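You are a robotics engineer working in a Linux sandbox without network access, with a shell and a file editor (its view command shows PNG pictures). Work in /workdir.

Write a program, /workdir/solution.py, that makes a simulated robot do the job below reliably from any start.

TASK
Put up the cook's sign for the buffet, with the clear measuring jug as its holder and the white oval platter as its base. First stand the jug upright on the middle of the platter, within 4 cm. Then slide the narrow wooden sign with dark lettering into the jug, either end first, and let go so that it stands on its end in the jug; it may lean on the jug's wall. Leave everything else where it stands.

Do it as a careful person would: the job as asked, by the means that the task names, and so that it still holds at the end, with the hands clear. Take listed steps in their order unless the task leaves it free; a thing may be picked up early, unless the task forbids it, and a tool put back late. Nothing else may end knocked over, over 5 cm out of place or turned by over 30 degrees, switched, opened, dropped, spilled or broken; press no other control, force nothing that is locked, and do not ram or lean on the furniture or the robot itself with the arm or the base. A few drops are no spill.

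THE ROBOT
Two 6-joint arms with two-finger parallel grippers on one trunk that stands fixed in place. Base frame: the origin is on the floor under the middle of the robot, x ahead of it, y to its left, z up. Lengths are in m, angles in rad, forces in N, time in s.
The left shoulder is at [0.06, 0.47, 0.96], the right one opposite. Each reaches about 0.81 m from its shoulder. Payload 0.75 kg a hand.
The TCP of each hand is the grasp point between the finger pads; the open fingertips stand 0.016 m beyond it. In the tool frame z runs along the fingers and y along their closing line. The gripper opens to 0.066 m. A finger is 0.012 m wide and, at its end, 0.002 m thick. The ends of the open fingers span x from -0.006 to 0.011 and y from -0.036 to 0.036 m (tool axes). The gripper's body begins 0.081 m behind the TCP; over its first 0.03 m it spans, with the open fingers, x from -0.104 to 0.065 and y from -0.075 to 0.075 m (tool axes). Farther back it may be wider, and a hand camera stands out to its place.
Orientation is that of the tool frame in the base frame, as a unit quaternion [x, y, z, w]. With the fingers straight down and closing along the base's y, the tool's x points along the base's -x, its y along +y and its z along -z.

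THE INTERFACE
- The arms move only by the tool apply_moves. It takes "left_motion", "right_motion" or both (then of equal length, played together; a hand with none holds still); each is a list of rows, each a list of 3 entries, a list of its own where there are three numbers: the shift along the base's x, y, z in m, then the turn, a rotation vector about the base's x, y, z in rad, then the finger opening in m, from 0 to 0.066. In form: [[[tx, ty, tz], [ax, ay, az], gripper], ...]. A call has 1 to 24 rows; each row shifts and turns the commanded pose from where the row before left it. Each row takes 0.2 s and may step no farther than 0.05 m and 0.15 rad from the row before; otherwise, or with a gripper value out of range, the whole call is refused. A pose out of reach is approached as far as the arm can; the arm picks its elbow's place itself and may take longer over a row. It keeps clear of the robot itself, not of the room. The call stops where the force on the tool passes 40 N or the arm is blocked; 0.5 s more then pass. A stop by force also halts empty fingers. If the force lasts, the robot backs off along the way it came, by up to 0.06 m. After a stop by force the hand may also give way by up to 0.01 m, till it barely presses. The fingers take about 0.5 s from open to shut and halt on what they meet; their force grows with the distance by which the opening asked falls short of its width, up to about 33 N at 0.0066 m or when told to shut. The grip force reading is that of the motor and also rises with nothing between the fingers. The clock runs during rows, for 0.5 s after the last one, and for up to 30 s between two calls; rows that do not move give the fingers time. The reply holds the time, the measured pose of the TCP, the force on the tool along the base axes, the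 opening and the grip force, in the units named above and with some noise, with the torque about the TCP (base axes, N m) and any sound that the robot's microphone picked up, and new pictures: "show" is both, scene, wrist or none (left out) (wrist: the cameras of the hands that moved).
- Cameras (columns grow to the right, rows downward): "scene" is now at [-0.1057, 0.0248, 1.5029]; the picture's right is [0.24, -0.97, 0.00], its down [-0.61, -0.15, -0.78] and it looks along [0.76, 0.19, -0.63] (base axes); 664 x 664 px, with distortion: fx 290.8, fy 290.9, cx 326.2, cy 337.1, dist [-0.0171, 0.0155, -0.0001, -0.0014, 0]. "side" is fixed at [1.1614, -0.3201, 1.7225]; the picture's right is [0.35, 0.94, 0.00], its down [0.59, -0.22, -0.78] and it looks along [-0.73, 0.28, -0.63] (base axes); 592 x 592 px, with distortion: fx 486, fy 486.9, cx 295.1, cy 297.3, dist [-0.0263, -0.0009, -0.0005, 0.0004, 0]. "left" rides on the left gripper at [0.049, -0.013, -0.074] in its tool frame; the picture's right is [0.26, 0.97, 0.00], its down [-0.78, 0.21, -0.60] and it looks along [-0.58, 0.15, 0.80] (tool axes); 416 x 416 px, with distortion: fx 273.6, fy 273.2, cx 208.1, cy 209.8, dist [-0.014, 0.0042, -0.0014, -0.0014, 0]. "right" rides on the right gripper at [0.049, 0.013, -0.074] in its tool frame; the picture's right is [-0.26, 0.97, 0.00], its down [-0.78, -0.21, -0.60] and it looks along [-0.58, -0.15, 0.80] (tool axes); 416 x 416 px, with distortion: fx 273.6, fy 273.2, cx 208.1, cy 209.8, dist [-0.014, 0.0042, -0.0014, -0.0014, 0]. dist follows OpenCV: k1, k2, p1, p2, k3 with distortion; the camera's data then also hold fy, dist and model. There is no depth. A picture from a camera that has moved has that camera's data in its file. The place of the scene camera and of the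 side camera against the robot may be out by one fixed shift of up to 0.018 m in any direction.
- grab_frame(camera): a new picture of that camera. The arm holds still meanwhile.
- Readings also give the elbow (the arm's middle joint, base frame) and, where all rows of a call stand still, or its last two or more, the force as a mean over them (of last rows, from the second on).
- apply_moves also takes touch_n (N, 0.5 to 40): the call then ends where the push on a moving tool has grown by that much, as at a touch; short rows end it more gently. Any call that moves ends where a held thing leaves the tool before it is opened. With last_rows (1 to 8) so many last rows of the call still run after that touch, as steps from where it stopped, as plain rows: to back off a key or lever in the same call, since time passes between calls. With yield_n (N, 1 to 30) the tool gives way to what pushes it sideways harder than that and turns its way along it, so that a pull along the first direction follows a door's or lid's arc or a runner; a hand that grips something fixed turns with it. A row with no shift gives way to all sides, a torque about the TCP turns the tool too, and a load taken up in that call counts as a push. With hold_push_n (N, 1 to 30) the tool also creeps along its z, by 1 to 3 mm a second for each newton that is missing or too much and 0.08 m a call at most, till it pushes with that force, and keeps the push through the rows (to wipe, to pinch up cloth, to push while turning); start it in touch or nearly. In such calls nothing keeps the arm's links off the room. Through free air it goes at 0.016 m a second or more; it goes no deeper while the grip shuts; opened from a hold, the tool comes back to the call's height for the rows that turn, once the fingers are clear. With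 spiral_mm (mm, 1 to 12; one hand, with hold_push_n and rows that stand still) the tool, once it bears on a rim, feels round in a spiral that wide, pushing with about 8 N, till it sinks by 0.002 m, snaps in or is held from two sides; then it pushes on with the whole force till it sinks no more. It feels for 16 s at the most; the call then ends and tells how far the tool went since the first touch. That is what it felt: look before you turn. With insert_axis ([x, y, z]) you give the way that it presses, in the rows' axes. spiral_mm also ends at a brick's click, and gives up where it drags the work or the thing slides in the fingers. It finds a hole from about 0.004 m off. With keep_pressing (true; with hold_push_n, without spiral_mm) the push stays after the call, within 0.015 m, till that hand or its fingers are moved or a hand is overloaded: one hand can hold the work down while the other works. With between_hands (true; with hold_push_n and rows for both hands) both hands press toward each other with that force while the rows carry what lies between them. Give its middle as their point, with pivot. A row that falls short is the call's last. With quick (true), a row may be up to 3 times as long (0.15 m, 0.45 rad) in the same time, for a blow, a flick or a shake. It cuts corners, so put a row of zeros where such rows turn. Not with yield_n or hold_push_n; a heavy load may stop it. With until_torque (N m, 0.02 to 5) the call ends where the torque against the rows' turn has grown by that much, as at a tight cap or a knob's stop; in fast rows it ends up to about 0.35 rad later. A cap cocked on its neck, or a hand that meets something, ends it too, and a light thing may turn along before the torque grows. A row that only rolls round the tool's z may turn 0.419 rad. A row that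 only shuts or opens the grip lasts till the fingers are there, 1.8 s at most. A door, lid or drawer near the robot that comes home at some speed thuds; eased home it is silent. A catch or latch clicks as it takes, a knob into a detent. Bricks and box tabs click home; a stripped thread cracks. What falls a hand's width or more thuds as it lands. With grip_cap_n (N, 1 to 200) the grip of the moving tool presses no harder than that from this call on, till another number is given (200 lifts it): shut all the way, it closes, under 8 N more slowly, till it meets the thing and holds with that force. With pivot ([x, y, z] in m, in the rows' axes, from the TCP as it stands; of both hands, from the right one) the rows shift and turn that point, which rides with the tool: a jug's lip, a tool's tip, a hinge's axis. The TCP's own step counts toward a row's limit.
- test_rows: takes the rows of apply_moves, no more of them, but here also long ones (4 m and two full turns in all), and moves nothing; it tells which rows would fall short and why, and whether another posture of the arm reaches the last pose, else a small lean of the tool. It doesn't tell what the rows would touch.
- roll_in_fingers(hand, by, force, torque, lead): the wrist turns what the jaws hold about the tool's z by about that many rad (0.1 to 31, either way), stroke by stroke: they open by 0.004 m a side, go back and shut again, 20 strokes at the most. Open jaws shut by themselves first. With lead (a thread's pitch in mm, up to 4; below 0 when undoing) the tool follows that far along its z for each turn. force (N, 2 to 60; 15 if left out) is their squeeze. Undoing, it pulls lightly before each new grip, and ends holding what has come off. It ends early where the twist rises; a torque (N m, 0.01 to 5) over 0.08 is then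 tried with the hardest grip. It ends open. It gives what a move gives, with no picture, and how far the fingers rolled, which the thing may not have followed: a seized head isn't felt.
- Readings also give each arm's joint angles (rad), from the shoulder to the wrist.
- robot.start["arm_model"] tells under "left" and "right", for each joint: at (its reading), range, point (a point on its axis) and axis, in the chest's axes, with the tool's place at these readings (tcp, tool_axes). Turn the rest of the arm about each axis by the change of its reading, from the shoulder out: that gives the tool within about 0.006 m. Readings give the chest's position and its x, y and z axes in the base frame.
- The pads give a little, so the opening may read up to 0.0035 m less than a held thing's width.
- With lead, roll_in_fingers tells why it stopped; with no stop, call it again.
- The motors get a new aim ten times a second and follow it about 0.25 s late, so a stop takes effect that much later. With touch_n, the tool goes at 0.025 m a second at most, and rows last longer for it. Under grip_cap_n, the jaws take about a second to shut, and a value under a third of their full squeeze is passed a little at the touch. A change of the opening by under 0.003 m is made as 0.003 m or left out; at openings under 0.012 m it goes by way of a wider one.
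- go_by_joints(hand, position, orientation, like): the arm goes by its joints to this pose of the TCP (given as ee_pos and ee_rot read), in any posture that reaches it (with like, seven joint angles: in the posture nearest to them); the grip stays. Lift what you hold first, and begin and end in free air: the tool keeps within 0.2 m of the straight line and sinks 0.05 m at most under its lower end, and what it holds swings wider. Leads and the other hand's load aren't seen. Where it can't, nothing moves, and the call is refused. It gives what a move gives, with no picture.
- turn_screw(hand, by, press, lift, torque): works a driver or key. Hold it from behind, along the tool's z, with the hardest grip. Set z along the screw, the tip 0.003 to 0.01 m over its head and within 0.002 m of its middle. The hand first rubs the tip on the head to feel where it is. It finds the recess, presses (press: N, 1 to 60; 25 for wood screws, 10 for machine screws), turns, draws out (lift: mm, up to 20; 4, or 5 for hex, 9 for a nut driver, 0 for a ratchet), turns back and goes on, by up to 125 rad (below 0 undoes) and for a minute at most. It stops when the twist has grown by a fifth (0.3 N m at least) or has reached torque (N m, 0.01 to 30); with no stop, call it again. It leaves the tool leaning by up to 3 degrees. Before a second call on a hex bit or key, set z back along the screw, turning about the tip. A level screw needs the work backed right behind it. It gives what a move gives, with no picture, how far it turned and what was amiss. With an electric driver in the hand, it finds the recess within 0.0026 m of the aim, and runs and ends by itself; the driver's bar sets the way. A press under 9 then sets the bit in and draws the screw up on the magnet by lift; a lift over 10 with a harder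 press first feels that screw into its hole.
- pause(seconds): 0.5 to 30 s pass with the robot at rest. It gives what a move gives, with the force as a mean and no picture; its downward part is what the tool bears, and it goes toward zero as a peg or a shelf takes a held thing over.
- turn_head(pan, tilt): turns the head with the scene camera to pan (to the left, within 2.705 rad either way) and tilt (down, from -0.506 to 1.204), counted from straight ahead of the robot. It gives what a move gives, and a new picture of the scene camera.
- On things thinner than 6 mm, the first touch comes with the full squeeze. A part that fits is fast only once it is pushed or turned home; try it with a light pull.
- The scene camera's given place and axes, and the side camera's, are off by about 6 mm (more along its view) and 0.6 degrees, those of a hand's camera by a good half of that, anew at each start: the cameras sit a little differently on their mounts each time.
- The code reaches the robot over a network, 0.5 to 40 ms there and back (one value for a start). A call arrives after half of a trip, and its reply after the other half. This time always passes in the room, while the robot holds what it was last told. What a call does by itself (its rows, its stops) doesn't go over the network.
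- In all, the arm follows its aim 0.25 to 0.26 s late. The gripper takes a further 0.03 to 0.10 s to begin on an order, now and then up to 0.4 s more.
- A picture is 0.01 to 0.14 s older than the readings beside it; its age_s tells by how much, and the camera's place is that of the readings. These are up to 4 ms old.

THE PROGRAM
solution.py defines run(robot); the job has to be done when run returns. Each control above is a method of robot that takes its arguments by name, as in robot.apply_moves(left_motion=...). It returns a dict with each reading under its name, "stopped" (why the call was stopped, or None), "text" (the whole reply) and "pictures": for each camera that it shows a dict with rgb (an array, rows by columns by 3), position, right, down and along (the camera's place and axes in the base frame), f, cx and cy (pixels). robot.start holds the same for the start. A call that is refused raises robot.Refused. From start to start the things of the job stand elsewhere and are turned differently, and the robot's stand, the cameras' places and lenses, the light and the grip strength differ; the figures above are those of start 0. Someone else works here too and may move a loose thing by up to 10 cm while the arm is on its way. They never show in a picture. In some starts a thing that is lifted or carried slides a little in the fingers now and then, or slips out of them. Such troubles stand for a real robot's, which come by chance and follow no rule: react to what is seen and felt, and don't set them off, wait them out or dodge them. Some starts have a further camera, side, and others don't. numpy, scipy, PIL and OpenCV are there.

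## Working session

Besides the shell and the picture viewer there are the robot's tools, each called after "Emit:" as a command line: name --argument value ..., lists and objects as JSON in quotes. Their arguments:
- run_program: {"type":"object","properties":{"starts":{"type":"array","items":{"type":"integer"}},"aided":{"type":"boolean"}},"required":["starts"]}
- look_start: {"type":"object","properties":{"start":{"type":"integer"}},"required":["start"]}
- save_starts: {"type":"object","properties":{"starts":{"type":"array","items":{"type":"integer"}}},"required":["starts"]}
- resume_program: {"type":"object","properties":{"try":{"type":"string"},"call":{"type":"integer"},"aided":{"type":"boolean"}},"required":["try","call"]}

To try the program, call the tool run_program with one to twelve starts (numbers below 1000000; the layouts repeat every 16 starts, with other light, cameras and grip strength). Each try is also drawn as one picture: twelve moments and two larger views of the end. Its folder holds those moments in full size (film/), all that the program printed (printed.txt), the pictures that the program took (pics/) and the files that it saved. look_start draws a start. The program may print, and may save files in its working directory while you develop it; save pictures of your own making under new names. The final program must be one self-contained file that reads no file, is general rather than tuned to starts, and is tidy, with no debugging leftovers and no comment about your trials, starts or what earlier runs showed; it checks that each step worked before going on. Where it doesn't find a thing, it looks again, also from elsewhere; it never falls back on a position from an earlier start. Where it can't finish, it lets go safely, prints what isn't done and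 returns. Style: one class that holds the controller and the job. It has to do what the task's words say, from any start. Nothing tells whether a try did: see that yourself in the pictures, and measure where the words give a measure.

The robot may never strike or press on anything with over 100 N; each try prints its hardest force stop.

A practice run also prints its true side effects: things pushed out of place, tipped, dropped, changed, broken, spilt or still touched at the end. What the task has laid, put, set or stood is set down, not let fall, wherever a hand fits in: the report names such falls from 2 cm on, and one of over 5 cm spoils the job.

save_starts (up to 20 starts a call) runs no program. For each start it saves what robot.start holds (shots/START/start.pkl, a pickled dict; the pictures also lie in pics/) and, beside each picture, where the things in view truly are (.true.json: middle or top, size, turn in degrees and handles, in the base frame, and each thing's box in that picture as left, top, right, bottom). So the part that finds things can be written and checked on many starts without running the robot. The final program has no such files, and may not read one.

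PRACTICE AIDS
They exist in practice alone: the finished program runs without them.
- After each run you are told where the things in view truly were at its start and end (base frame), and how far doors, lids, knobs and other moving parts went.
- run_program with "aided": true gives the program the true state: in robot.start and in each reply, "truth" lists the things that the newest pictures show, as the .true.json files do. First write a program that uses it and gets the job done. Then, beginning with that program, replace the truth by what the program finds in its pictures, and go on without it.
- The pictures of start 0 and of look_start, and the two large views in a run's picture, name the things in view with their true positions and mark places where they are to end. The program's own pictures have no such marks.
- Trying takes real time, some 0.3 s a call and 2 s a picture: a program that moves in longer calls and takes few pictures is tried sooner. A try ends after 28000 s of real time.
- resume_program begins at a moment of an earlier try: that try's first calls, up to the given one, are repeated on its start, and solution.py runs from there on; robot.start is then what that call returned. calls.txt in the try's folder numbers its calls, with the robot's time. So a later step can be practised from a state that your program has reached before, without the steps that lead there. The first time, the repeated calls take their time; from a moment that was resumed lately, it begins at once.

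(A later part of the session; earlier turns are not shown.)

```bash
cd /workdir/runs; awk '/PLAN jug/{f=1} f' 008_start10/printed.txt | grep -v '^  \.\|^VIEW' | cut -c1-150
```

```text
PLAN jug left [0.644 0.2   0.916] None
PLAN jug right [ 0.4  -0.08  0.91] cost=0.75 tilt=25 aside=0.55 side=1 askew=7
JUG view 29 at=[ 0.426 -0.213  0.91 ] score=0.27 handle=0.49@240 err=[-3.7  1.1] yawerr=1 tilt=0
TRUE before fingers 33  jug [0.422, -0.227, 0.982] yaw=-121.0 tilt=0 z=[0.91, 1.055] sign [0.475, 0.119, 0.932] yaw=84.0 tilt=0 z=[0.91, 0.955]
TRUE fingers 0.000->0.0033 34  jug [0.432, -0.217, 0.987] yaw=-107.0 tilt=7 z=[0.907, 1.068] sign [0.475, 0.119, 0.932] yaw=84.0 tilt=0 z=[0.91, 0.955
TRUE before set_down 40  jug [0.408, -0.082, 1.005] yaw=-92.0 tilt=7 z=[0.924, 1.086] sign [0.475, 0.119, 0.932] yaw=84.0 tilt=0 z=[0.91, 0.955]
TRUE before fingers 41  jug [0.409, -0.082, 0.988] yaw=-93.0 tilt=8 z=[0.906, 1.07] sign [0.475, 0.119, 0.932] yaw=84.0 tilt=0 z=[0.91, 0.955]
TRUE fingers 0.040->0.0403 42  jug [0.415, -0.078, 0.982] yaw=-85.0 tilt=0 z=[0.91, 1.055] sign [0.475, 0.119, 0.932] yaw=84.0 tilt=0 z=[0.91, 0.955]
TRUE before fingers 43  jug [0.414, -0.078, 0.982] yaw=-85.0 tilt=0 z=[0.91, 1.055] sign [0.475, 0.119, 0.932] yaw=84.0 tilt=0 z=[0.91, 0.955]
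TRUE fingers 0.066->0.0659 44  jug [0.414, -0.078, 0.982] yaw=-85.0 tilt=0 z=[0.91, 1.055] sign [0.475, 0.119, 0.932] yaw=84.0 tilt=0 z=[0.91, 0.955]
PLATTER [45] at=[0.644 0.208 0.916] yaw=90 score=0.76 err=[5. 0.]
SIGN [45] at=[0.474 0.121 0.933] d=[0.122 0.993 0.   ] up=[0.    0.001 1.   ] ov=[0.93] err=[-1.2  1.5  0.6] yaw=84.0 tilt=0
JUG view 50 at=[ 0.408 -0.061  0.91 ] score=0.47 handle=0.24@276 err=[-4.7  1.6] yawerr=1 tilt=0
JUG view 52 at=[ 0.411 -0.064  0.91 ] score=0.43 handle=0.35@276 err=[-1.7 -1.4] yawerr=1 tilt=0
PLATTER [45, 50, 52] at=[0.64  0.208 0.916] yaw=90 score=0.76 err=[1. 0.]
PLAN jug left [0.64  0.208 0.916] cost=1.46 tilt=52 aside=-0.40 side=-1 askew=5
JUG view 58 at=[ 0.409 -0.061  0.91 ] score=0.39 handle=0.22@276 err=[-4.2  1.6] yawerr=1 tilt=0
TRUE before fingers 64  jug [0.414, -0.078, 0.982] yaw=-85.0 tilt=0 z=[0.91, 1.055] sign [0.475, 0.119, 0.932] yaw=84.0 tilt=0 z=[0.91, 0.955]
TRUE fingers 0.000->0.01 65  jug [0.415, -0.08, 0.983] yaw=-86.0 tilt=1 z=[0.91, 1.057] sign [0.475, 0.119, 0.932] yaw=84.0 tilt=0 z=[0.91, 0.955]
Trouble: the jug slipped out of the left hand
TRUE before fingers 67  jug [0.424, -0.055, 0.982] yaw=-97.0 tilt=0 z=[0.91, 1.055] sign [0.475, 0.119, 0.932] yaw=84.0 tilt=0 z=[0.91, 0.955]
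TRUE fingers 0.066->0.0659 68  jug [0.424, -0.055, 0.982] yaw=-97.0 tilt=0 z=[0.91, 1.055] sign [0.475, 0.119, 0.932] yaw=84.0 tilt=0 z=[0.91, 0.955]
PLATTER [72] at=[0.644 0.208 0.916] yaw=90 score=0.75 err=[5. 0.]
SIGN [72] at=[0.474 0.12  0.933] d=[0.123 0.992 0.   ] up=[0.    0.001 1.   ] ov=[0.92] err=[-0.9  1.4  0.5] yaw=84.0 tilt=0
JUG view 75 at=[0.616 0.274 0.916] score=0.17 handle=0.20@282 err=[189.7 314.1] yawerr=19 tilt=0
JUG view 77 at=[0.588 0.185 0.916] score=0.16 handle=0.17@246 err=[162.2 225.1] yawerr=-17 tilt=0
JUG view 75 at=[0.616 0.274 0.916] score=0.18 handle=0.19@207 err=[189.7 314.1] yawerr=-56 tilt=0
JUG view 77 at=[0.594 0.158 0.916] score=0.14 handle=0.15@27 err=[168.2 198.1] yawerr=124 tilt=0
JUG view 79 at=[0.524 0.128 0.91 ] score=0.12 handle=0.19@279 err=[ 97.7 167.6] yawerr=16 tilt=0
JUG view 75 at=[0.616 0.274 0.916] score=0.17 handle=0.16@207 err=[189.7 313.6] yawerr=-56 tilt=0
JUG view 77 at=[0.594 0.158 0.916] score=0.14 handle=0.16@183 err=[168.2 197.6] yawerr=-80 tilt=0
JUG view 79 at=[0.625 0.103 0.916] score=0.13 handle=0.22@354 err=[199.2 143.1] yawerr=91 tilt=0
JUG view 81 at=[0.659 0.217 0.916] score=0.15 handle=0.17@213 err=[233.2 256.6] yawerr=-50 tilt=0
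JUG view 75 at=[0.647 0.25  0.916] score=0.15 handle=0.16@159 err=[220.7 290.1] yawerr=-104 tilt=0
JUG view 77 at=[0.594 0.158 0.916] score=0.14 handle=0.16@27 err=[168.2 197.6] yawerr=124 tilt=0
JUG view 79 at=[0.579 0.094 0.91 ] score=0.13 handle=0.18@222 err=[153.7 133.6] yawerr=-41 tilt=0
JUG view 81 at=[0.659 0.217 0.916] score=0.16 handle=0.16@213 err=[233.2 256.6] yawerr=-50 tilt=0
JUG view 86 at=[0.567 0.092 0.91 ] score=0.11 handle=0.17@9 err=[140.7 131.6] yawerr=106 tilt=0
JUG view 75 at=[0.617 0.274 0.916] score=0.15 handle=0.13@282 err=[190.7 313.6] yawerr=19 tilt=0
JUG view 77 at=[0.688 0.208 0.916] score=0.13 handle=0.23@186 err=[262.2 248.1] yawerr=-77 tilt=0
JUG view 79 at=[0.579 0.094 0.91 ] score=0.13 handle=0.19@222 err=[153.7 133.6] yawerr=-41 tilt=0
JUG view 81 at=[0.577 0.183 0.916] score=0.16 handle=0.25@138 err=[150.7 223.1] yawerr=-125 tilt=0
JUG view 86 at=[0.567 0.074 0.91 ] score=0.10 handle=0.11@87 err=[141.2 114.1] yawerr=-176 tilt=0
JUG view 88 at=[0.61  0.15  0.916] score=0.17 handle=0.20@78 err=[184.2 189.6] yawerr=175 tilt=0
JUG view 90 at=[ 0.424 -0.038  0.91 ] score=0.35 handle=0.24@273 err=[-1.8  2.4] yawerr=10 tilt=0
JUG view 92 at=[ 0.424 -0.038  0.91 ] score=0.38 handle=0.30@261 err=[-2.3  1.9] yawerr=-2 tilt=0
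PLATTER [72, 90, 92] at=[0.636 0.208 0.916] yaw=90 score=0.74 err=[-3.  0.]
PLAN jug left [0.636 0.208 0.916] cost=1.41 tilt=52 aside=-0.55 side=-1 askew=11
JUG view 95 at=[ 0.424 -0.041  0.91 ] score=0.36 handle=0.21@261 err=[-1.6 -0.9] yawerr=-2 tilt=0
TRUE before fingers 99  jug [0.424, -0.055, 0.982] yaw=-97.0 tilt=0 z=[0.91, 1.055] sign [0.475, 0.119, 0.932] yaw=84.0 tilt=0 z=[0.91, 0.955]
TRUE fingers 0.000->0.0107 100  jug [0.426, -0.055, 0.983] yaw=-96.0 tilt=1 z=[0.91, 1.057] sign [0.475, 0.119, 0.932] yaw=84.0 tilt=0 z=[0.91, 0.955]
PLATTER [104, 105] at=[0.636 0.208 0.916] yaw=90 score=0.62 err=[-3.  0.]
TRUE before set_down 106  jug [0.666, 0.184, 1.012] yaw=-72.0 tilt=10 z=[0.923, 1.1] sign [0.475, 0.119, 0.932] yaw=84.0 tilt=0 z=[0.91, 0.955]
TRUE before fingers 107  jug [0.668, 0.183, 0.998] yaw=-73.0 tilt=11 z=[0.908, 1.088] sign [0.475, 0.119, 0.932] yaw=84.0 tilt=0 z=[0.91, 0.955]
TRUE fingers 0.040->0.0396 108  jug [0.665, 0.169, 0.989] yaw=-89.0 tilt=1 z=[0.916, 1.062] sign [0.475, 0.119, 0.932] yaw=84.0 tilt=0 z=[0.91, 0.955]
TRUE before fingers 109  jug [0.659, 0.168, 0.989] yaw=-94.0 tilt=0 z=[0.916, 1.061] sign [0.475, 0.119, 0.932] yaw=84.0 tilt=0 z=[0.91, 0.955]
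TRUE fingers 0.066->0.0655 110  jug [0.659, 0.168, 0.989] yaw=-94.0 tilt=0 z=[0.916, 1.061] sign [0.475, 0.119, 0.932] yaw=84.0 tilt=0 z=[0.91, 0.955]
PLATTER [111] at=[0.644 0.208 0.916] yaw=90 score=0.56 err=[5. 0.]
SIGN [111] at=[0.474 0.12  0.933] d=[ 0.122  0.993 -0.001] up=[-0.001  0.001  1.   ] ov=[0.93] err=[-1.1  1.4  0.5] yaw=84.0 tilt=0
JUG view 113 at=[0.654 0.187 0.916] score=0.26 handle=0.24@120 err=[-6.5  3.5] yawerr=-146 tilt=0
JUG view 115 at=[0.657 0.182 0.916] score=0.46 handle=0.19@312 err=[-3.5 -1. ] yawerr=46 tilt=0
PLATTER [111, 113, 115] at=[0.636 0.208 0.916] yaw=90 score=0.77 err=[-3.  0.]
PLAN jug left [0.636 0.208 0.916] cost=2.65 tilt=52 aside=-0.85 side=-1 askew=20
PLAN jug right [ 0.4  -0.07  0.91] None
JUG view 118 at=[0.654 0.184 0.916] score=0.33 handle=0.32@174 err=[-6.   0.8] yawerr=-92 tilt=0
TRUE before fingers 121  jug [0.659, 0.168, 0.989] yaw=-94.0 tilt=0 z=[0.916, 1.061] sign [0.475, 0.119, 0.932] yaw=84.0 tilt=0 z=[0.91, 0.955]
TRUE fingers 0.000->0.0111 122  jug [0.658, 0.17, 0.99] yaw=-92.0 tilt=1 z=[0.915, 1.064] sign [0.475, 0.119, 0.932] yaw=84.0 tilt=0 z=[0.91, 0.955]
PLATTER [126, 127] at=[0.644 0.212 0.916] yaw=85 score=0.55 err=[5. 4.]
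TRUE before set_down 128  jug [0.661, 0.186, 1.005] yaw=-72.0 tilt=8 z=[0.921, 1.089] sign [0.475, 0.119, 0.932] yaw=84.0 tilt=0 z=[0.91, 0.955]
TRUE before fingers 129  jug [0.66, 0.187, 0.997] yaw=-72.0 tilt=9 z=[0.911, 1.084] sign [0.475, 0.119, 0.932] yaw=84.0 tilt=0 z=[0.91, 0.955]
TRUE fingers 0.040->0.04 130  jug [0.67, 0.171, 0.989] yaw=-79.0 tilt=0 z=[0.916, 1.061] sign [0.475, 0.119, 0.932] yaw=84.0 tilt=0 z=[0.91, 0.955]
TRUE before fingers 131  jug [0.669, 0.171, 0.989] yaw=-79.0 tilt=0 z=[0.916, 1.061] sign [0.475, 0.119, 0.932] yaw=84.0 tilt=0 z=[0.91, 0.955]
TRUE fingers 0.066->0.0659 132  jug [0.669, 0.171, 0.989] yaw=-79.0 tilt=0 z=[0.916, 1.061] sign [0.475, 0.119, 0.932] yaw=84.0 tilt=0 z=[0.91, 0.955]
PLATTER [133] at=[0.644 0.212 0.916] yaw=90 score=0.59 err=[5. 4.]
SIGN [133] at=[0.474 0.121 0.933] d=[0.122 0.993 0.001] up=[0.001 0.001 1.   ] ov=[0.92] err=[-0.9  1.9  0.6] yaw=84.0 tilt=0
JUG view 135 at=[0.661 0.189 0.916] score=0.25 handle=0.24@282 err=[-5.6  3.3] yawerr=1 tilt=0
JUG view 137 at=[0.664 0.185 0.916] score=0.51 handle=0.26@279 err=[-2.6 -0.7] yawerr=-2 tilt=0
PLATTER [133, 135, 137] at=[0.636 0.208 0.916] yaw=90 score=0.75 err=[-3.  0.]
PLAN jug left [0.636 0.208 0.916] cost=2.08 tilt=52 aside=-0.70 side=-1 askew=14
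JUG view 140 at=[0.662 0.186 0.916] score=0.36 handle=0.22@177 err=[-3.6 -0.2] yawerr=-104 tilt=0
TRUE before fingers 143  jug [0.669, 0.171, 0.989] yaw=-79.0 tilt=0 z=[0.916, 1.061] sign [0.475, 0.119, 0.932] yaw=84.0 tilt=0 z=[0.91, 0.955]
TRUE fingers 0.000->0.0122 144  jug [0.669, 0.172, 0.99] yaw=-78.0 tilt=1 z=[0.916, 1.063] sign [0.475, 0.119, 0.932] yaw=84.0 tilt=0 z=[0.91, 0.955]
PLATTER [148, 149] at=[0.644 0.212 0.916] yaw=85 score=0.54 err=[5. 4.]
TRUE before set_down 150  jug [0.662, 0.185, 1.007] yaw=-70.0 tilt=9 z=[0.92, 1.093] sign [0.475, 0.119, 0.932] yaw=84.0 tilt=0 z=[0.91, 0.955]
TRUE before fingers 151  jug [0.661, 0.186, 0.999] yaw=-70.0 tilt=10 z=[0.91, 1.088] sign [0.475, 0.119, 0.932] yaw=84.0 tilt=0 z=[0.91, 0.955]
TRUE fingers 0.040->0.04 152  jug [0.67, 0.172, 0.989] yaw=-73.0 tilt=0 z=[0.916, 1.061] sign [0.475, 0.119, 0.932] yaw=84.0 tilt=0 z=[0.91, 0.955]
TRUE before fingers 153  jug [0.669, 0.172, 0.989] yaw=-74.0 tilt=0 z=[0.916, 1.061] sign [0.475, 0.119, 0.932] yaw=84.0 tilt=0 z=[0.91, 0.955]
TRUE fingers 0.066->0.0659 154  jug [0.669, 0.172, 0.989] yaw=-74.0 tilt=0 z=[0.916, 1.061] sign [0.475, 0.119, 0.932] yaw=84.0 tilt=0 z=[0.91, 0.955]
PLATTER [155] at=[0.644 0.212 0.916] yaw=90 score=0.59 err=[5. 4.]
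SIGN [155] at=[0.474 0.12  0.933] d=[0.121 0.993 0.001] up=[0.001 0.001 1.   ] ov=[0.93] err=[-1.2  1.4  0.6] yaw=84.0 tilt=0
JUG view 157 at=[0.659 0.191 0.916] score=0.28 handle=0.21@249 err=[-6.4  4.1] yawerr=-37 tilt=0
JUG view 159 at=[0.662 0.185 0.916] score=0.51 handle=0.32@285 err=[-3.4 -1.4] yawerr=-1 tilt=0
PLATTER [155, 157, 159] at=[0.636 0.208 0.916] yaw=90 score=0.75 err=[-3.  0.]
PLAN jug left [0.636 0.208 0.916] cost=1.98 tilt=52 aside=-0.55 side=-1 askew=17
JUG view 162 at=[0.66  0.186 0.916] score=0.33 handle=0.20@132 err=[-4.4 -0.2] yawerr=-154 tilt=0
TRUE before fingers 167  jug [0.669, 0.172, 0.989] yaw=-74.0 tilt=0 z=[0.916, 1.061] sign [0.475, 0.119, 0.932] yaw=84.0 tilt=0 z=[0.91, 0.955]
TRUE fingers 0.000->0.0104 168  jug [0.67, 0.172, 0.989] yaw=-74.0 tilt=0 z=[0.916, 1.062] sign [0.475, 0.119, 0.932] yaw=84.0 tilt=0 z=[0.91, 0.955]
PLATTER [171, 172] at=[0.644 0.212 0.916] yaw=85 score=0.55 err=[5. 4.]
TRUE before set_down 173  jug [0.661, 0.187, 1.002] yaw=-73.0 tilt=7 z=[0.919, 1.084] sign [0.475, 0.119, 0.932] yaw=84.0 tilt=0 z=[0.91, 0.955]
TRUE before fingers 174  jug [0.661, 0.187, 0.997] yaw=-73.0 tilt=8 z=[0.911, 1.083] sign [0.475, 0.119, 0.932] yaw=84.0 tilt=0 z=[0.91, 0.955]
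TRUE fingers 0.040->0.0403 175  jug [0.671, 0.177, 0.989] yaw=-82.0 tilt=0 z=[0.916, 1.061] sign [0.475, 0.119, 0.932] yaw=84.0 tilt=0 z=[0.91, 0.955]
TRUE before fingers 176  jug [0.671, 0.177, 0.989] yaw=-82.0 tilt=0 z=[0.916, 1.061] sign [0.475, 0.119, 0.932] yaw=84.0 tilt=0 z=[0.91, 0.955]
TRUE fingers 0.066->0.0659 177  jug [0.671, 0.177, 0.989] yaw=-82.0 tilt=0 z=[0.916, 1.061] sign [0.475, 0.119, 0.932] yaw=84.0 tilt=0 z=[0.91, 0.955]
cpu 41.72058272
```

```bash
cd /workdir/runs; awk '/ \. 73 apply/{f=1} f' 008_start3/printed.txt | head -14 | cut -c1-190; echo; awk '/ \. 62 apply/{f=1} f' 008_start10/printed.txt | head -12 | cut -c1-190;  echo; awk '/ \. 99 apply/{f=1} f' 008_start10/printed.txt | head -20 | cut -c1-190; for s in 1 9; do echo; awk '/PLAN jug/{f=1} f' 008_start$s/printed.txt | grep -v '^  \.\|^VIEW' | cut -c1-170; done
```

```text
  . 73 apply left t=92.2 p=[0.4199,-0.0853,1.0522] F=[3.3,-2.5,6.9] o=0.066 q=[0.87,0.62,0.0,0.92,0.56,0.87,2.37]  
  . 74 apply left t=92.9 p=[0.4172,-0.0843,1.0459] F=[-4.8,4.7,1.1] o=0.066 q=[0.87,0.62,0.0,0.93,0.57,0.87,2.36]  
TRUE before fingers 74  jug [0.463, -0.082, 0.982] yaw=-101.0 tilt=0 z=[0.91, 1.055] sign [0.448, 0.137, 0.932] yaw=93.0 tilt=0 z=[0.91, 0.955]
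  . 75 apply left t=94.7 p=[0.4181,-0.0847,1.0457] F=[-2.4,2.7,3.0] o=0.0072 q=[0.87,0.62,0.0,0.94,0.57,0.86,2.36]  
TRUE fingers 0.000->0.0072 75  jug [0.464, -0.09, 0.984] yaw=-108.0 tilt=1 z=[0.909, 1.058] sign [0.448, 0.137, 0.932] yaw=93.0 tilt=0 z=[0.91, 0.955]
  . 76 apply left t=97.1 p=[0.4184,-0.0846,1.1072] F=[0.8,-1.2,1.4] o=0.0 q=[0.87,0.69,0.0,0.6,0.48,1.11,2.52]  stopped in row 6 (left hand): the held thing left the tool; the commanded pose
  . key stopped in row 6 (left hand) the held thing left the tool; the commanded pose is now the measured one
Trouble: the jug slipped out of the left hand
TRUE before fingers 76  jug [0.206, -0.248, 0.084] yaw=17.0 tilt=122 z=[-0.037, 0.205] sign [0.448, 0.137, 0.932] yaw=93.0 tilt=0 z=[0.91, 0.955]
  . 77 apply left t=98.9 p=[0.4184,-0.0846,1.1071] F=[4.2,-4.3,3.3] o=0.0657 q=[0.87,0.69,0.0,0.6,0.48,1.11,2.52]  
  . key heard thud
TRUE fingers 0.066->0.0657 77  jug [0.329, 0.613, 0.066] yaw=108.0 tilt=86 z=[-0.044, 0.176] sign [0.448, 0.137, 0.932] yaw=93.0 tilt=0 z=[0.91, 0.955]
  . 78 apply left t=100.1 p=[0.3999,-0.0574,1.1448] F=[17.1,-20.6,7.9] o=0.0657 q=[0.86,0.56,0.0,0.7,0.47,1.16,2.54]  
  . 79 go_by left t=101.8 p=[0.4527,0.2353,1.1469] F=[17.6,-8.8,8.4] o=0.0657 q=[0.44,0.15,0.0,1.13,0.24,1.53,1.28]  

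  . 62 apply left t=82.7 p=[0.3658,-0.0835,1.0367] F=[-2.9,4.7,-1.2] o=0.0659 q=[0.97,0.47,0.0,1.22,0.48,0.67,2.44]  
  . 63 apply left t=83.4 p=[0.3658,-0.0828,1.0357] F=[-9.7,14.6,-3.7] o=0.0659 q=[0.97,0.47,0.0,1.22,0.48,0.68,2.44]  
  . 64 apply left t=84.2 p=[0.3677,-0.0832,1.0389] F=[-4.0,5.1,-0.9] o=0.0659 q=[0.97,0.47,0.0,1.21,0.47,0.68,2.46]  
TRUE before fingers 64  jug [0.414, -0.078, 0.982] yaw=-85.0 tilt=0 z=[0.91, 1.055] sign [0.475, 0.119, 0.932] yaw=84.0 tilt=0 z=[0.91, 0.955]
  . 65 apply left t=85.9 p=[0.3678,-0.0841,1.0405] F=[-0.1,0.0,1.1] o=0.01 q=[0.98,0.47,0.0,1.21,0.47,0.67,2.46]  
TRUE fingers 0.000->0.01 65  jug [0.415, -0.08, 0.983] yaw=-86.0 tilt=1 z=[0.91, 1.057] sign [0.475, 0.119, 0.932] yaw=84.0 tilt=0 z=[0.91, 0.955]
  . 66 apply left t=87.6 p=[0.3658,-0.0846,1.1009] F=[-12.9,18.1,-11.9] o=0.0033 q=[0.98,0.48,0.0,1.0,0.39,0.87,2.58]  
  . 67 apply left t=90.1 p=[0.4437,-0.0163,1.0963] F=[-9.9,10.4,-6.2] o=0.0 q=[0.81,0.42,0.0,1.09,0.38,0.84,2.56]  stopped in row 8 (left hand): the held thing left the tool; the commanded p
  . key stopped in row 8 (left hand) the held thing left the tool; the commanded pose is now the measured one
Trouble: the jug slipped out of the left hand
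TRUE before fingers 67  jug [0.424, -0.055, 0.982] yaw=-97.0 tilt=0 z=[0.91, 1.055] sign [0.475, 0.119, 0.932] yaw=84.0 tilt=0 z=[0.91, 0.955]
  . 68 apply left t=92.7 p=[0.4427,-0.0166,1.0961] F=[2.8,-2.4,3.1] o=0.0659 q=[0.81,0.42,0.0,1.09,0.39,0.85,2.56]  

  . 99 apply left t=136.3 p=[0.3788,-0.0554,1.0419] F=[3.6,-3.2,7.0] o=0.0659 q=[0.88,0.44,0.0,1.25,0.68,0.77,2.16]  
TRUE before fingers 99  jug [0.424, -0.055, 0.982] yaw=-97.0 tilt=0 z=[0.91, 1.055] sign [0.475, 0.119, 0.932] yaw=84.0 tilt=0 z=[0.91, 0.955]
  . 100 apply left t=138.0 p=[0.3785,-0.0559,1.0408] F=[-3.2,4.4,3.3] o=0.0107 q=[0.88,0.44,0.0,1.26,0.68,0.77,2.16]  
TRUE fingers 0.000->0.0107 100  jug [0.426, -0.055, 0.983] yaw=-96.0 tilt=1 z=[0.91, 1.057] sign [0.475, 0.119, 0.932] yaw=84.0 tilt=0 z=[0.91, 0.955]
  . 101 apply left t=139.8 p=[0.3794,-0.0553,1.0905] F=[-12.5,14.3,-9.7] o=0.007 q=[0.88,0.45,0.0,1.08,0.57,0.93,2.32]  
  . 102 apply left t=140.7 p=[0.379,-0.0564,1.1034] F=[-10.4,12.8,-11.2] o=0.0063 q=[0.88,0.45,0.0,1.04,0.57,0.95,2.33]  
  . 103 apply left t=145.7 p=[0.6129,0.1653,1.1052] F=[-10.3,4.1,-2.9] o=0.0044 q=[0.42,0.45,0.0,1.03,0.38,0.84,2.55]  
VIEW 105 left ok=True shift=[-5.  -3.7  1.6] skew=[ 0.3 -2.3  0. ] q=[0.42 0.45 0.   1.03 0.38 0.84 2.55]
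PLATTER [104, 105] at=[0.636 0.208 0.916] yaw=90 score=0.62 err=[-3.  0.]
  . 106 apply left t=147.8 p=[0.614,0.1645,1.0663] F=[4.7,-2.9,6.0] o=0.0044 q=[0.42,0.46,0.0,1.15,0.44,0.72,2.5]  
TRUE before set_down 106  jug [0.666, 0.184, 1.012] yaw=-72.0 tilt=10 z=[0.923, 1.1] sign [0.475, 0.119, 0.932] yaw=84.0 tilt=0 z=[0.91, 0.955]
  . 107 apply left t=150.0 p=[0.6151,0.1637,1.0522] F=[4.1,-3.0,8.8] o=0.0044 q=[0.42,0.46,0.0,1.2,0.48,0.66,2.45] {'hold_push_n': 3,'insert_axis': [0,0,-1]} 
TRUE before fingers 107  jug [0.668, 0.183, 0.998] yaw=-73.0 tilt=11 z=[0.908, 1.088] sign [0.475, 0.119, 0.932] yaw=84.0 tilt=0 z=[0.91, 0.955]
  . 108 apply left t=152.4 p=[0.6152,0.1633,1.0528] F=[-6.0,1.9,-2.2] o=0.0396 q=[0.42,0.46,0.0,1.2,0.47,0.66,2.45]  
TRUE fingers 0.040->0.0396 108  jug [0.665, 0.169, 0.989] yaw=-89.0 tilt=1 z=[0.916, 1.062] sign [0.475, 0.119, 0.932] yaw=84.0 tilt=0 z=[0.91, 0.955]
  . 109 apply left t=154.1 p=[0.5879,0.1944,1.0992] F=[21.6,-9.1,5.4] o=0.0396 q=[0.38,0.34,0.0,1.21,0.43,0.84,2.51]  
TRUE before fingers 109  jug [0.659, 0.168, 0.989] yaw=-94.0 tilt=0 z=[0.916, 1.061] sign [0.475, 0.119, 0.932] yaw=84.0 tilt=0 z=[0.91, 0.955]
  . 110 apply left t=156.1 p=[0.5877,0.1945,1.0991] F=[-0.8,1.0,0.0] o=0.0655 q=[0.38,0.34,0.0,1.21,0.42,0.84,2.51]  
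TRUE fingers 0.066->0.0655 110  jug [0.659, 0.168, 0.989] yaw=-94.0 tilt=0 z=[0.916, 1.061] sign [0.475, 0.119, 0.932] yaw=84.0 tilt=0 z=[0.91, 0.955]
PLATTER [111] at=[0.644 0.208 0.916] yaw=90 score=0.56 err=[5. 0.]

PLAN jug left [0.608 0.32  0.916] cost=0.81 tilt=25 aside=0.55 side=1 askew=4
JUG view 44 at=[0.411 0.033 0.91 ] score=0.32 handle=0.26@105 err=[-3.6  1.9] yawerr=121 tilt=0
TRUE before fingers 48  jug [0.429, 0.027, 0.982] yaw=-16.0 tilt=0 z=[0.91, 1.055] sign [0.389, 0.325, 0.932] yaw=110.0 tilt=0 z=[0.91, 0.955]
TRUE fingers 0.000->0.0039 49  jug [0.434, 0.019, 0.988] yaw=-11.0 tilt=6 z=[0.906, 1.07] sign [0.389, 0.325, 0.932] yaw=110.0 tilt=0 z=[0.91, 0.955]
PLATTER [52, 53] at=[0.624 0.324 0.916] yaw=90 score=0.63 err=[4. 4.]
PLATTER [56, 57] at=[0.624 0.324 0.916] yaw=90 score=0.64 err=[4. 4.]
TRUE before set_down 59  jug [0.635, 0.318, 1.032] yaw=34.0 tilt=3 z=[0.955, 1.109] sign [0.389, 0.325, 0.932] yaw=110.0 tilt=0 z=[0.91, 0.955]
TRUE before fingers 60  jug [0.633, 0.317, 1.009] yaw=33.0 tilt=3 z=[0.932, 1.087] sign [0.389, 0.325, 0.932] yaw=110.0 tilt=0 z=[0.91, 0.955]
TRUE fingers 0.040->0.0399 61  jug [0.637, 0.316, 0.989] yaw=35.0 tilt=0 z=[0.916, 1.061] sign [0.389, 0.325, 0.932] yaw=110.0 tilt=0 z=[0.91, 0.955]
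TRUE before fingers 62  jug [0.637, 0.316, 0.989] yaw=35.0 tilt=0 z=[0.916, 1.061] sign [0.389, 0.325, 0.932] yaw=110.0 tilt=0 z=[0.91, 0.955]
TRUE fingers 0.066->0.0659 63  jug [0.637, 0.316, 0.989] yaw=35.0 tilt=0 z=[0.916, 1.061] sign [0.389, 0.325, 0.932] yaw=110.0 tilt=0 z=[0.91, 0.955]
PLATTER [64] at=[0.616 0.324 0.916] yaw=90 score=0.65 err=[-4.  4.]
SIGN [64] at=[0.384 0.325 0.932] d=[-0.336  0.942 -0.001] up=[-0.001 -0.001  1.   ] ov=[0.94] err=[-5.   0.4  0.3] yaw=110.0 tilt=0
JUG view 66 at=[0.619 0.309 0.916] score=0.32 handle=0.32@159 err=[-5.2  1.6] yawerr=124 tilt=0
JUG view 68 at=[0.617 0.309 0.916] score=0.47 handle=0.30@36 err=[-7.7  1.6] yawerr=1 tilt=0
PLATTER [64, 66, 68] at=[0.616 0.32  0.916] yaw=90 score=0.80 err=[-4.  0.]
PLAN grip cost=0.00 end=1 tilt=35 open=0.066
TRUE before fingers 68  jug [0.637, 0.316, 0.989] yaw=35.0 tilt=0 z=[0.916, 1.061] sign [0.389, 0.325, 0.932] yaw=110.0 tilt=0 z=[0.91, 0.955]
TRUE fingers 0.066->0.0659 69  jug [0.637, 0.316, 0.989] yaw=35.0 tilt=0 z=[0.916, 1.061] sign [0.389, 0.325, 0.932] yaw=110.0 tilt=0 z=[0.91, 0.955]
SIGN [64, 71] at=[0.384 0.325 0.932] d=[-0.336  0.942  0.002] up=[0.002 0.003 1.   ] ov=[0.93 0.97] err=[-5.   0.2  0.4] yaw=110.0 tilt=0
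PLAN grip cost=0.00 end=1 tilt=35 open=0.066
SIGN [64, 71, 74] at=[0.384 0.325 0.932] d=[-0.341  0.94   0.005] up=[0.005 0.003 1.   ] ov=[0.93 0.96 0.97] err=[-5.   0.2  0.4] yaw=110.0 tilt=0
PLAN grip cost=0.00 end=1 tilt=35 open=0.066
TRUE before fingers 77  jug [0.637, 0.316, 0.989] yaw=35.0 tilt=0 z=[0.916, 1.061] sign [0.389, 0.325, 0.932] yaw=110.0 tilt=0 z=[0.91, 0.955]
TRUE fingers 0.000->0.019 78  jug [0.637, 0.316, 0.989] yaw=35.0 tilt=0 z=[0.916, 1.061] sign [0.389, 0.325, 0.933] yaw=110.0 tilt=0 z=[0.91, 0.955]
PLAN insert cost=0.49 aside=0.25 lean=0.12
HELD [82, 83] at=[0.522 0.349 1.194] d=[ 0.203  0.034 -0.979] up=[-0.979 -0.027 -0.204] ov=[0.84 0.96] err=[-5.1  1.5 -1.4] yaw=-169.0 tilt=100
     in hand [-53.6  -0.   42.6] -> [-47.    2.2  46.3] angle [55.  50.5] nominal err=[-11.6   3.6  -5.4]
JUG view 82 at=[0.62  0.309 0.916] score=0.49 handle=0.26@180 err=[-5.   1.1] yawerr=145 tilt=0
HELD [85, 86] at=[0.608 0.307 1.171] d=[ 0.094  0.006 -0.996] up=[-0.996 -0.01  -0.094] ov=[0.79 0.95] err=[-5.3  2.4 -1.2] yaw=-179.0 tilt=95
     in hand [-47.    2.2  46.3] -> [-49.5   2.7  46.4] angle [50.5 52.5] nominal err=[-4.   2.9  1. ]
TRUE before set_down 94  jug [0.637, 0.316, 0.989] yaw=35.0 tilt=0 z=[0.916, 1.061] sign [0.621, 0.303, 1.034] yaw=-82.0 tilt=90 z=[0.949, 1.119]
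TRUE before fingers 95  jug [0.637, 0.316, 0.989] yaw=35.0 tilt=0 z=[0.916, 1.061] sign [0.621, 0.303, 1.01] yaw=-84.0 tilt=90 z=[0.924, 1.095]
TRUE fingers 0.044->0.0441 96  jug [0.637, 0.316, 0.989] yaw=35.0 tilt=0 z=[0.916, 1.061] sign [0.621, 0.304, 1.005] yaw=86.0 tilt=90 z=[0.92, 1.09]
TRUE before fingers 97  jug [0.637, 0.316, 0.989] yaw=35.0 tilt=0 z=[0.916, 1.061] sign [0.621, 0.304, 1.005] yaw=29.0 tilt=90 z=[0.92, 1.09]
TRUE fingers 0.066->0.0659 98  jug [0.637, 0.316, 0.989] yaw=35.0 tilt=0 z=[0.916, 1.061] sign [0.621, 0.304, 1.005] yaw=29.0 tilt=90 z=[0.92, 1.09]
cpu 18.895477499

PLAN jug left [0.544 0.4   0.916] cost=1.33 tilt=45 aside=-0.40 side=-1 askew=15
JUG view 47 at=[ 0.44  -0.009  0.91 ] score=0.24 handle=0.23@147 err=[-13.2 -12.9] yawerr=26 tilt=0
TRUE before fingers 53  jug [0.445, 0.017, 0.982] yaw=121.0 tilt=0 z=[0.91, 1.055] sign [0.36, 0.297, 0.932] yaw=101.0 tilt=0 z=[0.91, 0.955]
TRUE fingers 0.000->0.0101 54  jug [0.453, 0.018, 0.987] yaw=121.0 tilt=6 z=[0.905, 1.069] sign [0.36, 0.297, 0.932] yaw=101.0 tilt=0 z=[0.91, 0.955]
PLATTER [59, 60] at=[0.536 0.392 0.916] yaw=100 score=0.68 err=[-10.  -9.]
TRUE before set_down 62  jug [0.54, 0.414, 1.011] yaw=146.0 tilt=6 z=[0.929, 1.093] sign [0.36, 0.297, 0.932] yaw=101.0 tilt=0 z=[0.91, 0.955]
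TRUE before fingers 63  jug [0.54, 0.414, 0.992] yaw=147.0 tilt=6 z=[0.91, 1.075] sign [0.36, 0.297, 0.932] yaw=101.0 tilt=0 z=[0.91, 0.955]
TRUE fingers 0.040->0.04 64  jug [0.545, 0.413, 0.989] yaw=142.0 tilt=1 z=[0.915, 1.064] sign [0.36, 0.297, 0.932] yaw=101.0 tilt=0 z=[0.91, 0.955]
TRUE before fingers 65  jug [0.546, 0.413, 0.989] yaw=142.0 tilt=0 z=[0.916, 1.061] sign [0.36, 0.297, 0.932] yaw=101.0 tilt=0 z=[0.91, 0.955]
TRUE fingers 0.066->0.0659 66  jug [0.546, 0.413, 0.989] yaw=142.0 tilt=0 z=[0.916, 1.061] sign [0.36, 0.297, 0.932] yaw=101.0 tilt=0 z=[0.91, 0.955]
PLATTER [67] at=[0.54  0.392 0.916] yaw=95 score=0.64 err=[-6. -9.]
SIGN [67] at=[0.349 0.284 0.932] d=[-0.177  0.984 -0.001] up=[-0.001 -0.     1.   ] ov=[0.96] err=[-10.8 -12.9   0.4] yaw=101.0 tilt=0
JUG view 69 at=[0.546 0.391 0.916] score=0.41 handle=0.29@138 err=[-11.3 -13.3] yawerr=-4 tilt=0
JUG view 71 at=[0.546 0.391 0.916] score=0.49 handle=0.31@141 err=[-11.8 -12.8] yawerr=-1 tilt=0
PLATTER [67, 69, 71] at=[0.536 0.388 0.916] yaw=95 score=0.79 err=[-10. -13.]
PLAN grip cost=0.00 end=1 tilt=35 open=0.066
TRUE before fingers 71  jug [0.546, 0.413, 0.989] yaw=142.0 tilt=0 z=[0.916, 1.061] sign [0.36, 0.297, 0.932] yaw=101.0 tilt=0 z=[0.91, 0.955]
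TRUE fingers 0.066->0.0659 72  jug [0.546, 0.413, 0.989] yaw=142.0 tilt=0 z=[0.916, 1.061] sign [0.36, 0.297, 0.932] yaw=101.0 tilt=0 z=[0.91, 0.955]
SIGN [67, 76] at=[0.349 0.284 0.933] d=[-0.186  0.983  0.004] up=[0.004 0.    1.   ] ov=[0.96 0.95] err=[-11.  -13.    0.7] yaw=101.0 tilt=0
PLAN grip cost=0.00 end=1 tilt=35 open=0.066
SIGN [67, 76, 79] at=[0.348 0.283 0.933] d=[-0.176  0.984 -0.001] up=[-0.001  0.013  1.   ] ov=[0.94 0.89 0.85] err=[-12.5 -13.9   0.7] yaw=101.0 tilt=0
PLAN grip cost=0.00 end=1 tilt=35 open=0.066
TRUE before fingers 82  jug [0.546, 0.413, 0.989] yaw=142.0 tilt=0 z=[0.916, 1.061] sign [0.36, 0.297, 0.932] yaw=101.0 tilt=0 z=[0.91, 0.955]
TRUE fingers 0.000->0.0194 83  jug [0.546, 0.413, 0.989] yaw=142.0 tilt=0 z=[0.916, 1.061] sign [0.361, 0.297, 0.933] yaw=101.0 tilt=1 z=[0.91, 0.955]
PLAN insert cost=0.34 aside=0.40 lean=0.0
HELD [86, 87] at=[0.429 0.408 1.161] d=[-0.092 -0.026 -0.995] up=[-0.995  0.011  0.095] ov=[0.89 0.94] err=[-10.9 -14.4   0.2] yaw=8.0 tilt=84
     in hand [-53.8   0.   41.3] -> [-50.9  -1.   37. ] angle [55. 55.] nominal err=[ -9.3 -15.3  -4.8]
JUG view 86 at=[0.549 0.391 0.916] score=0.55 handle=0.48@144 err=[ -9.1 -12.5] yawerr=2 tilt=0
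HELD [90, 91] at=[0.552 0.396 1.167] d=[ 0.028  0.017 -0.999] up=[-0.999 -0.01  -0.031] ov=[0.83 0.87] err=[ -9.8 -15.2   1. ] yaw=-145.0 tilt=92
     in hand [-50.9  -1.   37. ] -> [-53.2  -2.   40.4] angle [55.  53.9] nominal err=[-11.1 -16.5   4.8]
TRUE before set_down 97  jug [0.546, 0.413, 0.989] yaw=142.0 tilt=0 z=[0.916, 1.061] sign [0.555, 0.414, 1.024] yaw=-121.0 tilt=91 z=[0.938, 1.109]
TRUE before fingers 98  jug [0.546, 0.413, 0.989] yaw=142.0 tilt=0 z=[0.916, 1.061] sign [0.556, 0.415, 1.006] yaw=-127.0 tilt=91 z=[0.92, 1.091]
TRUE fingers 0.044->0.0443 99  jug [0.546, 0.413, 0.989] yaw=142.0 tilt=0 z=[0.916, 1.061] sign [0.558, 0.417, 1.005] yaw=-72.0 tilt=90 z=[0.92, 1.09]
TRUE before fingers 100  jug [0.546, 0.413, 0.989] yaw=142.0 tilt=0 z=[0.916, 1.061] sign [0.558, 0.417, 1.005] yaw=116.0 tilt=90 z=[0.92, 1.09]
TRUE fingers 0.066->0.0659 101  jug [0.546, 0.413, 0.989] yaw=142.0 tilt=0 z=[0.916, 1.061] sign [0.558, 0.417, 1.005] yaw=116.0 tilt=90 z=[0.92, 1.09]
cpu 19.308160086
```

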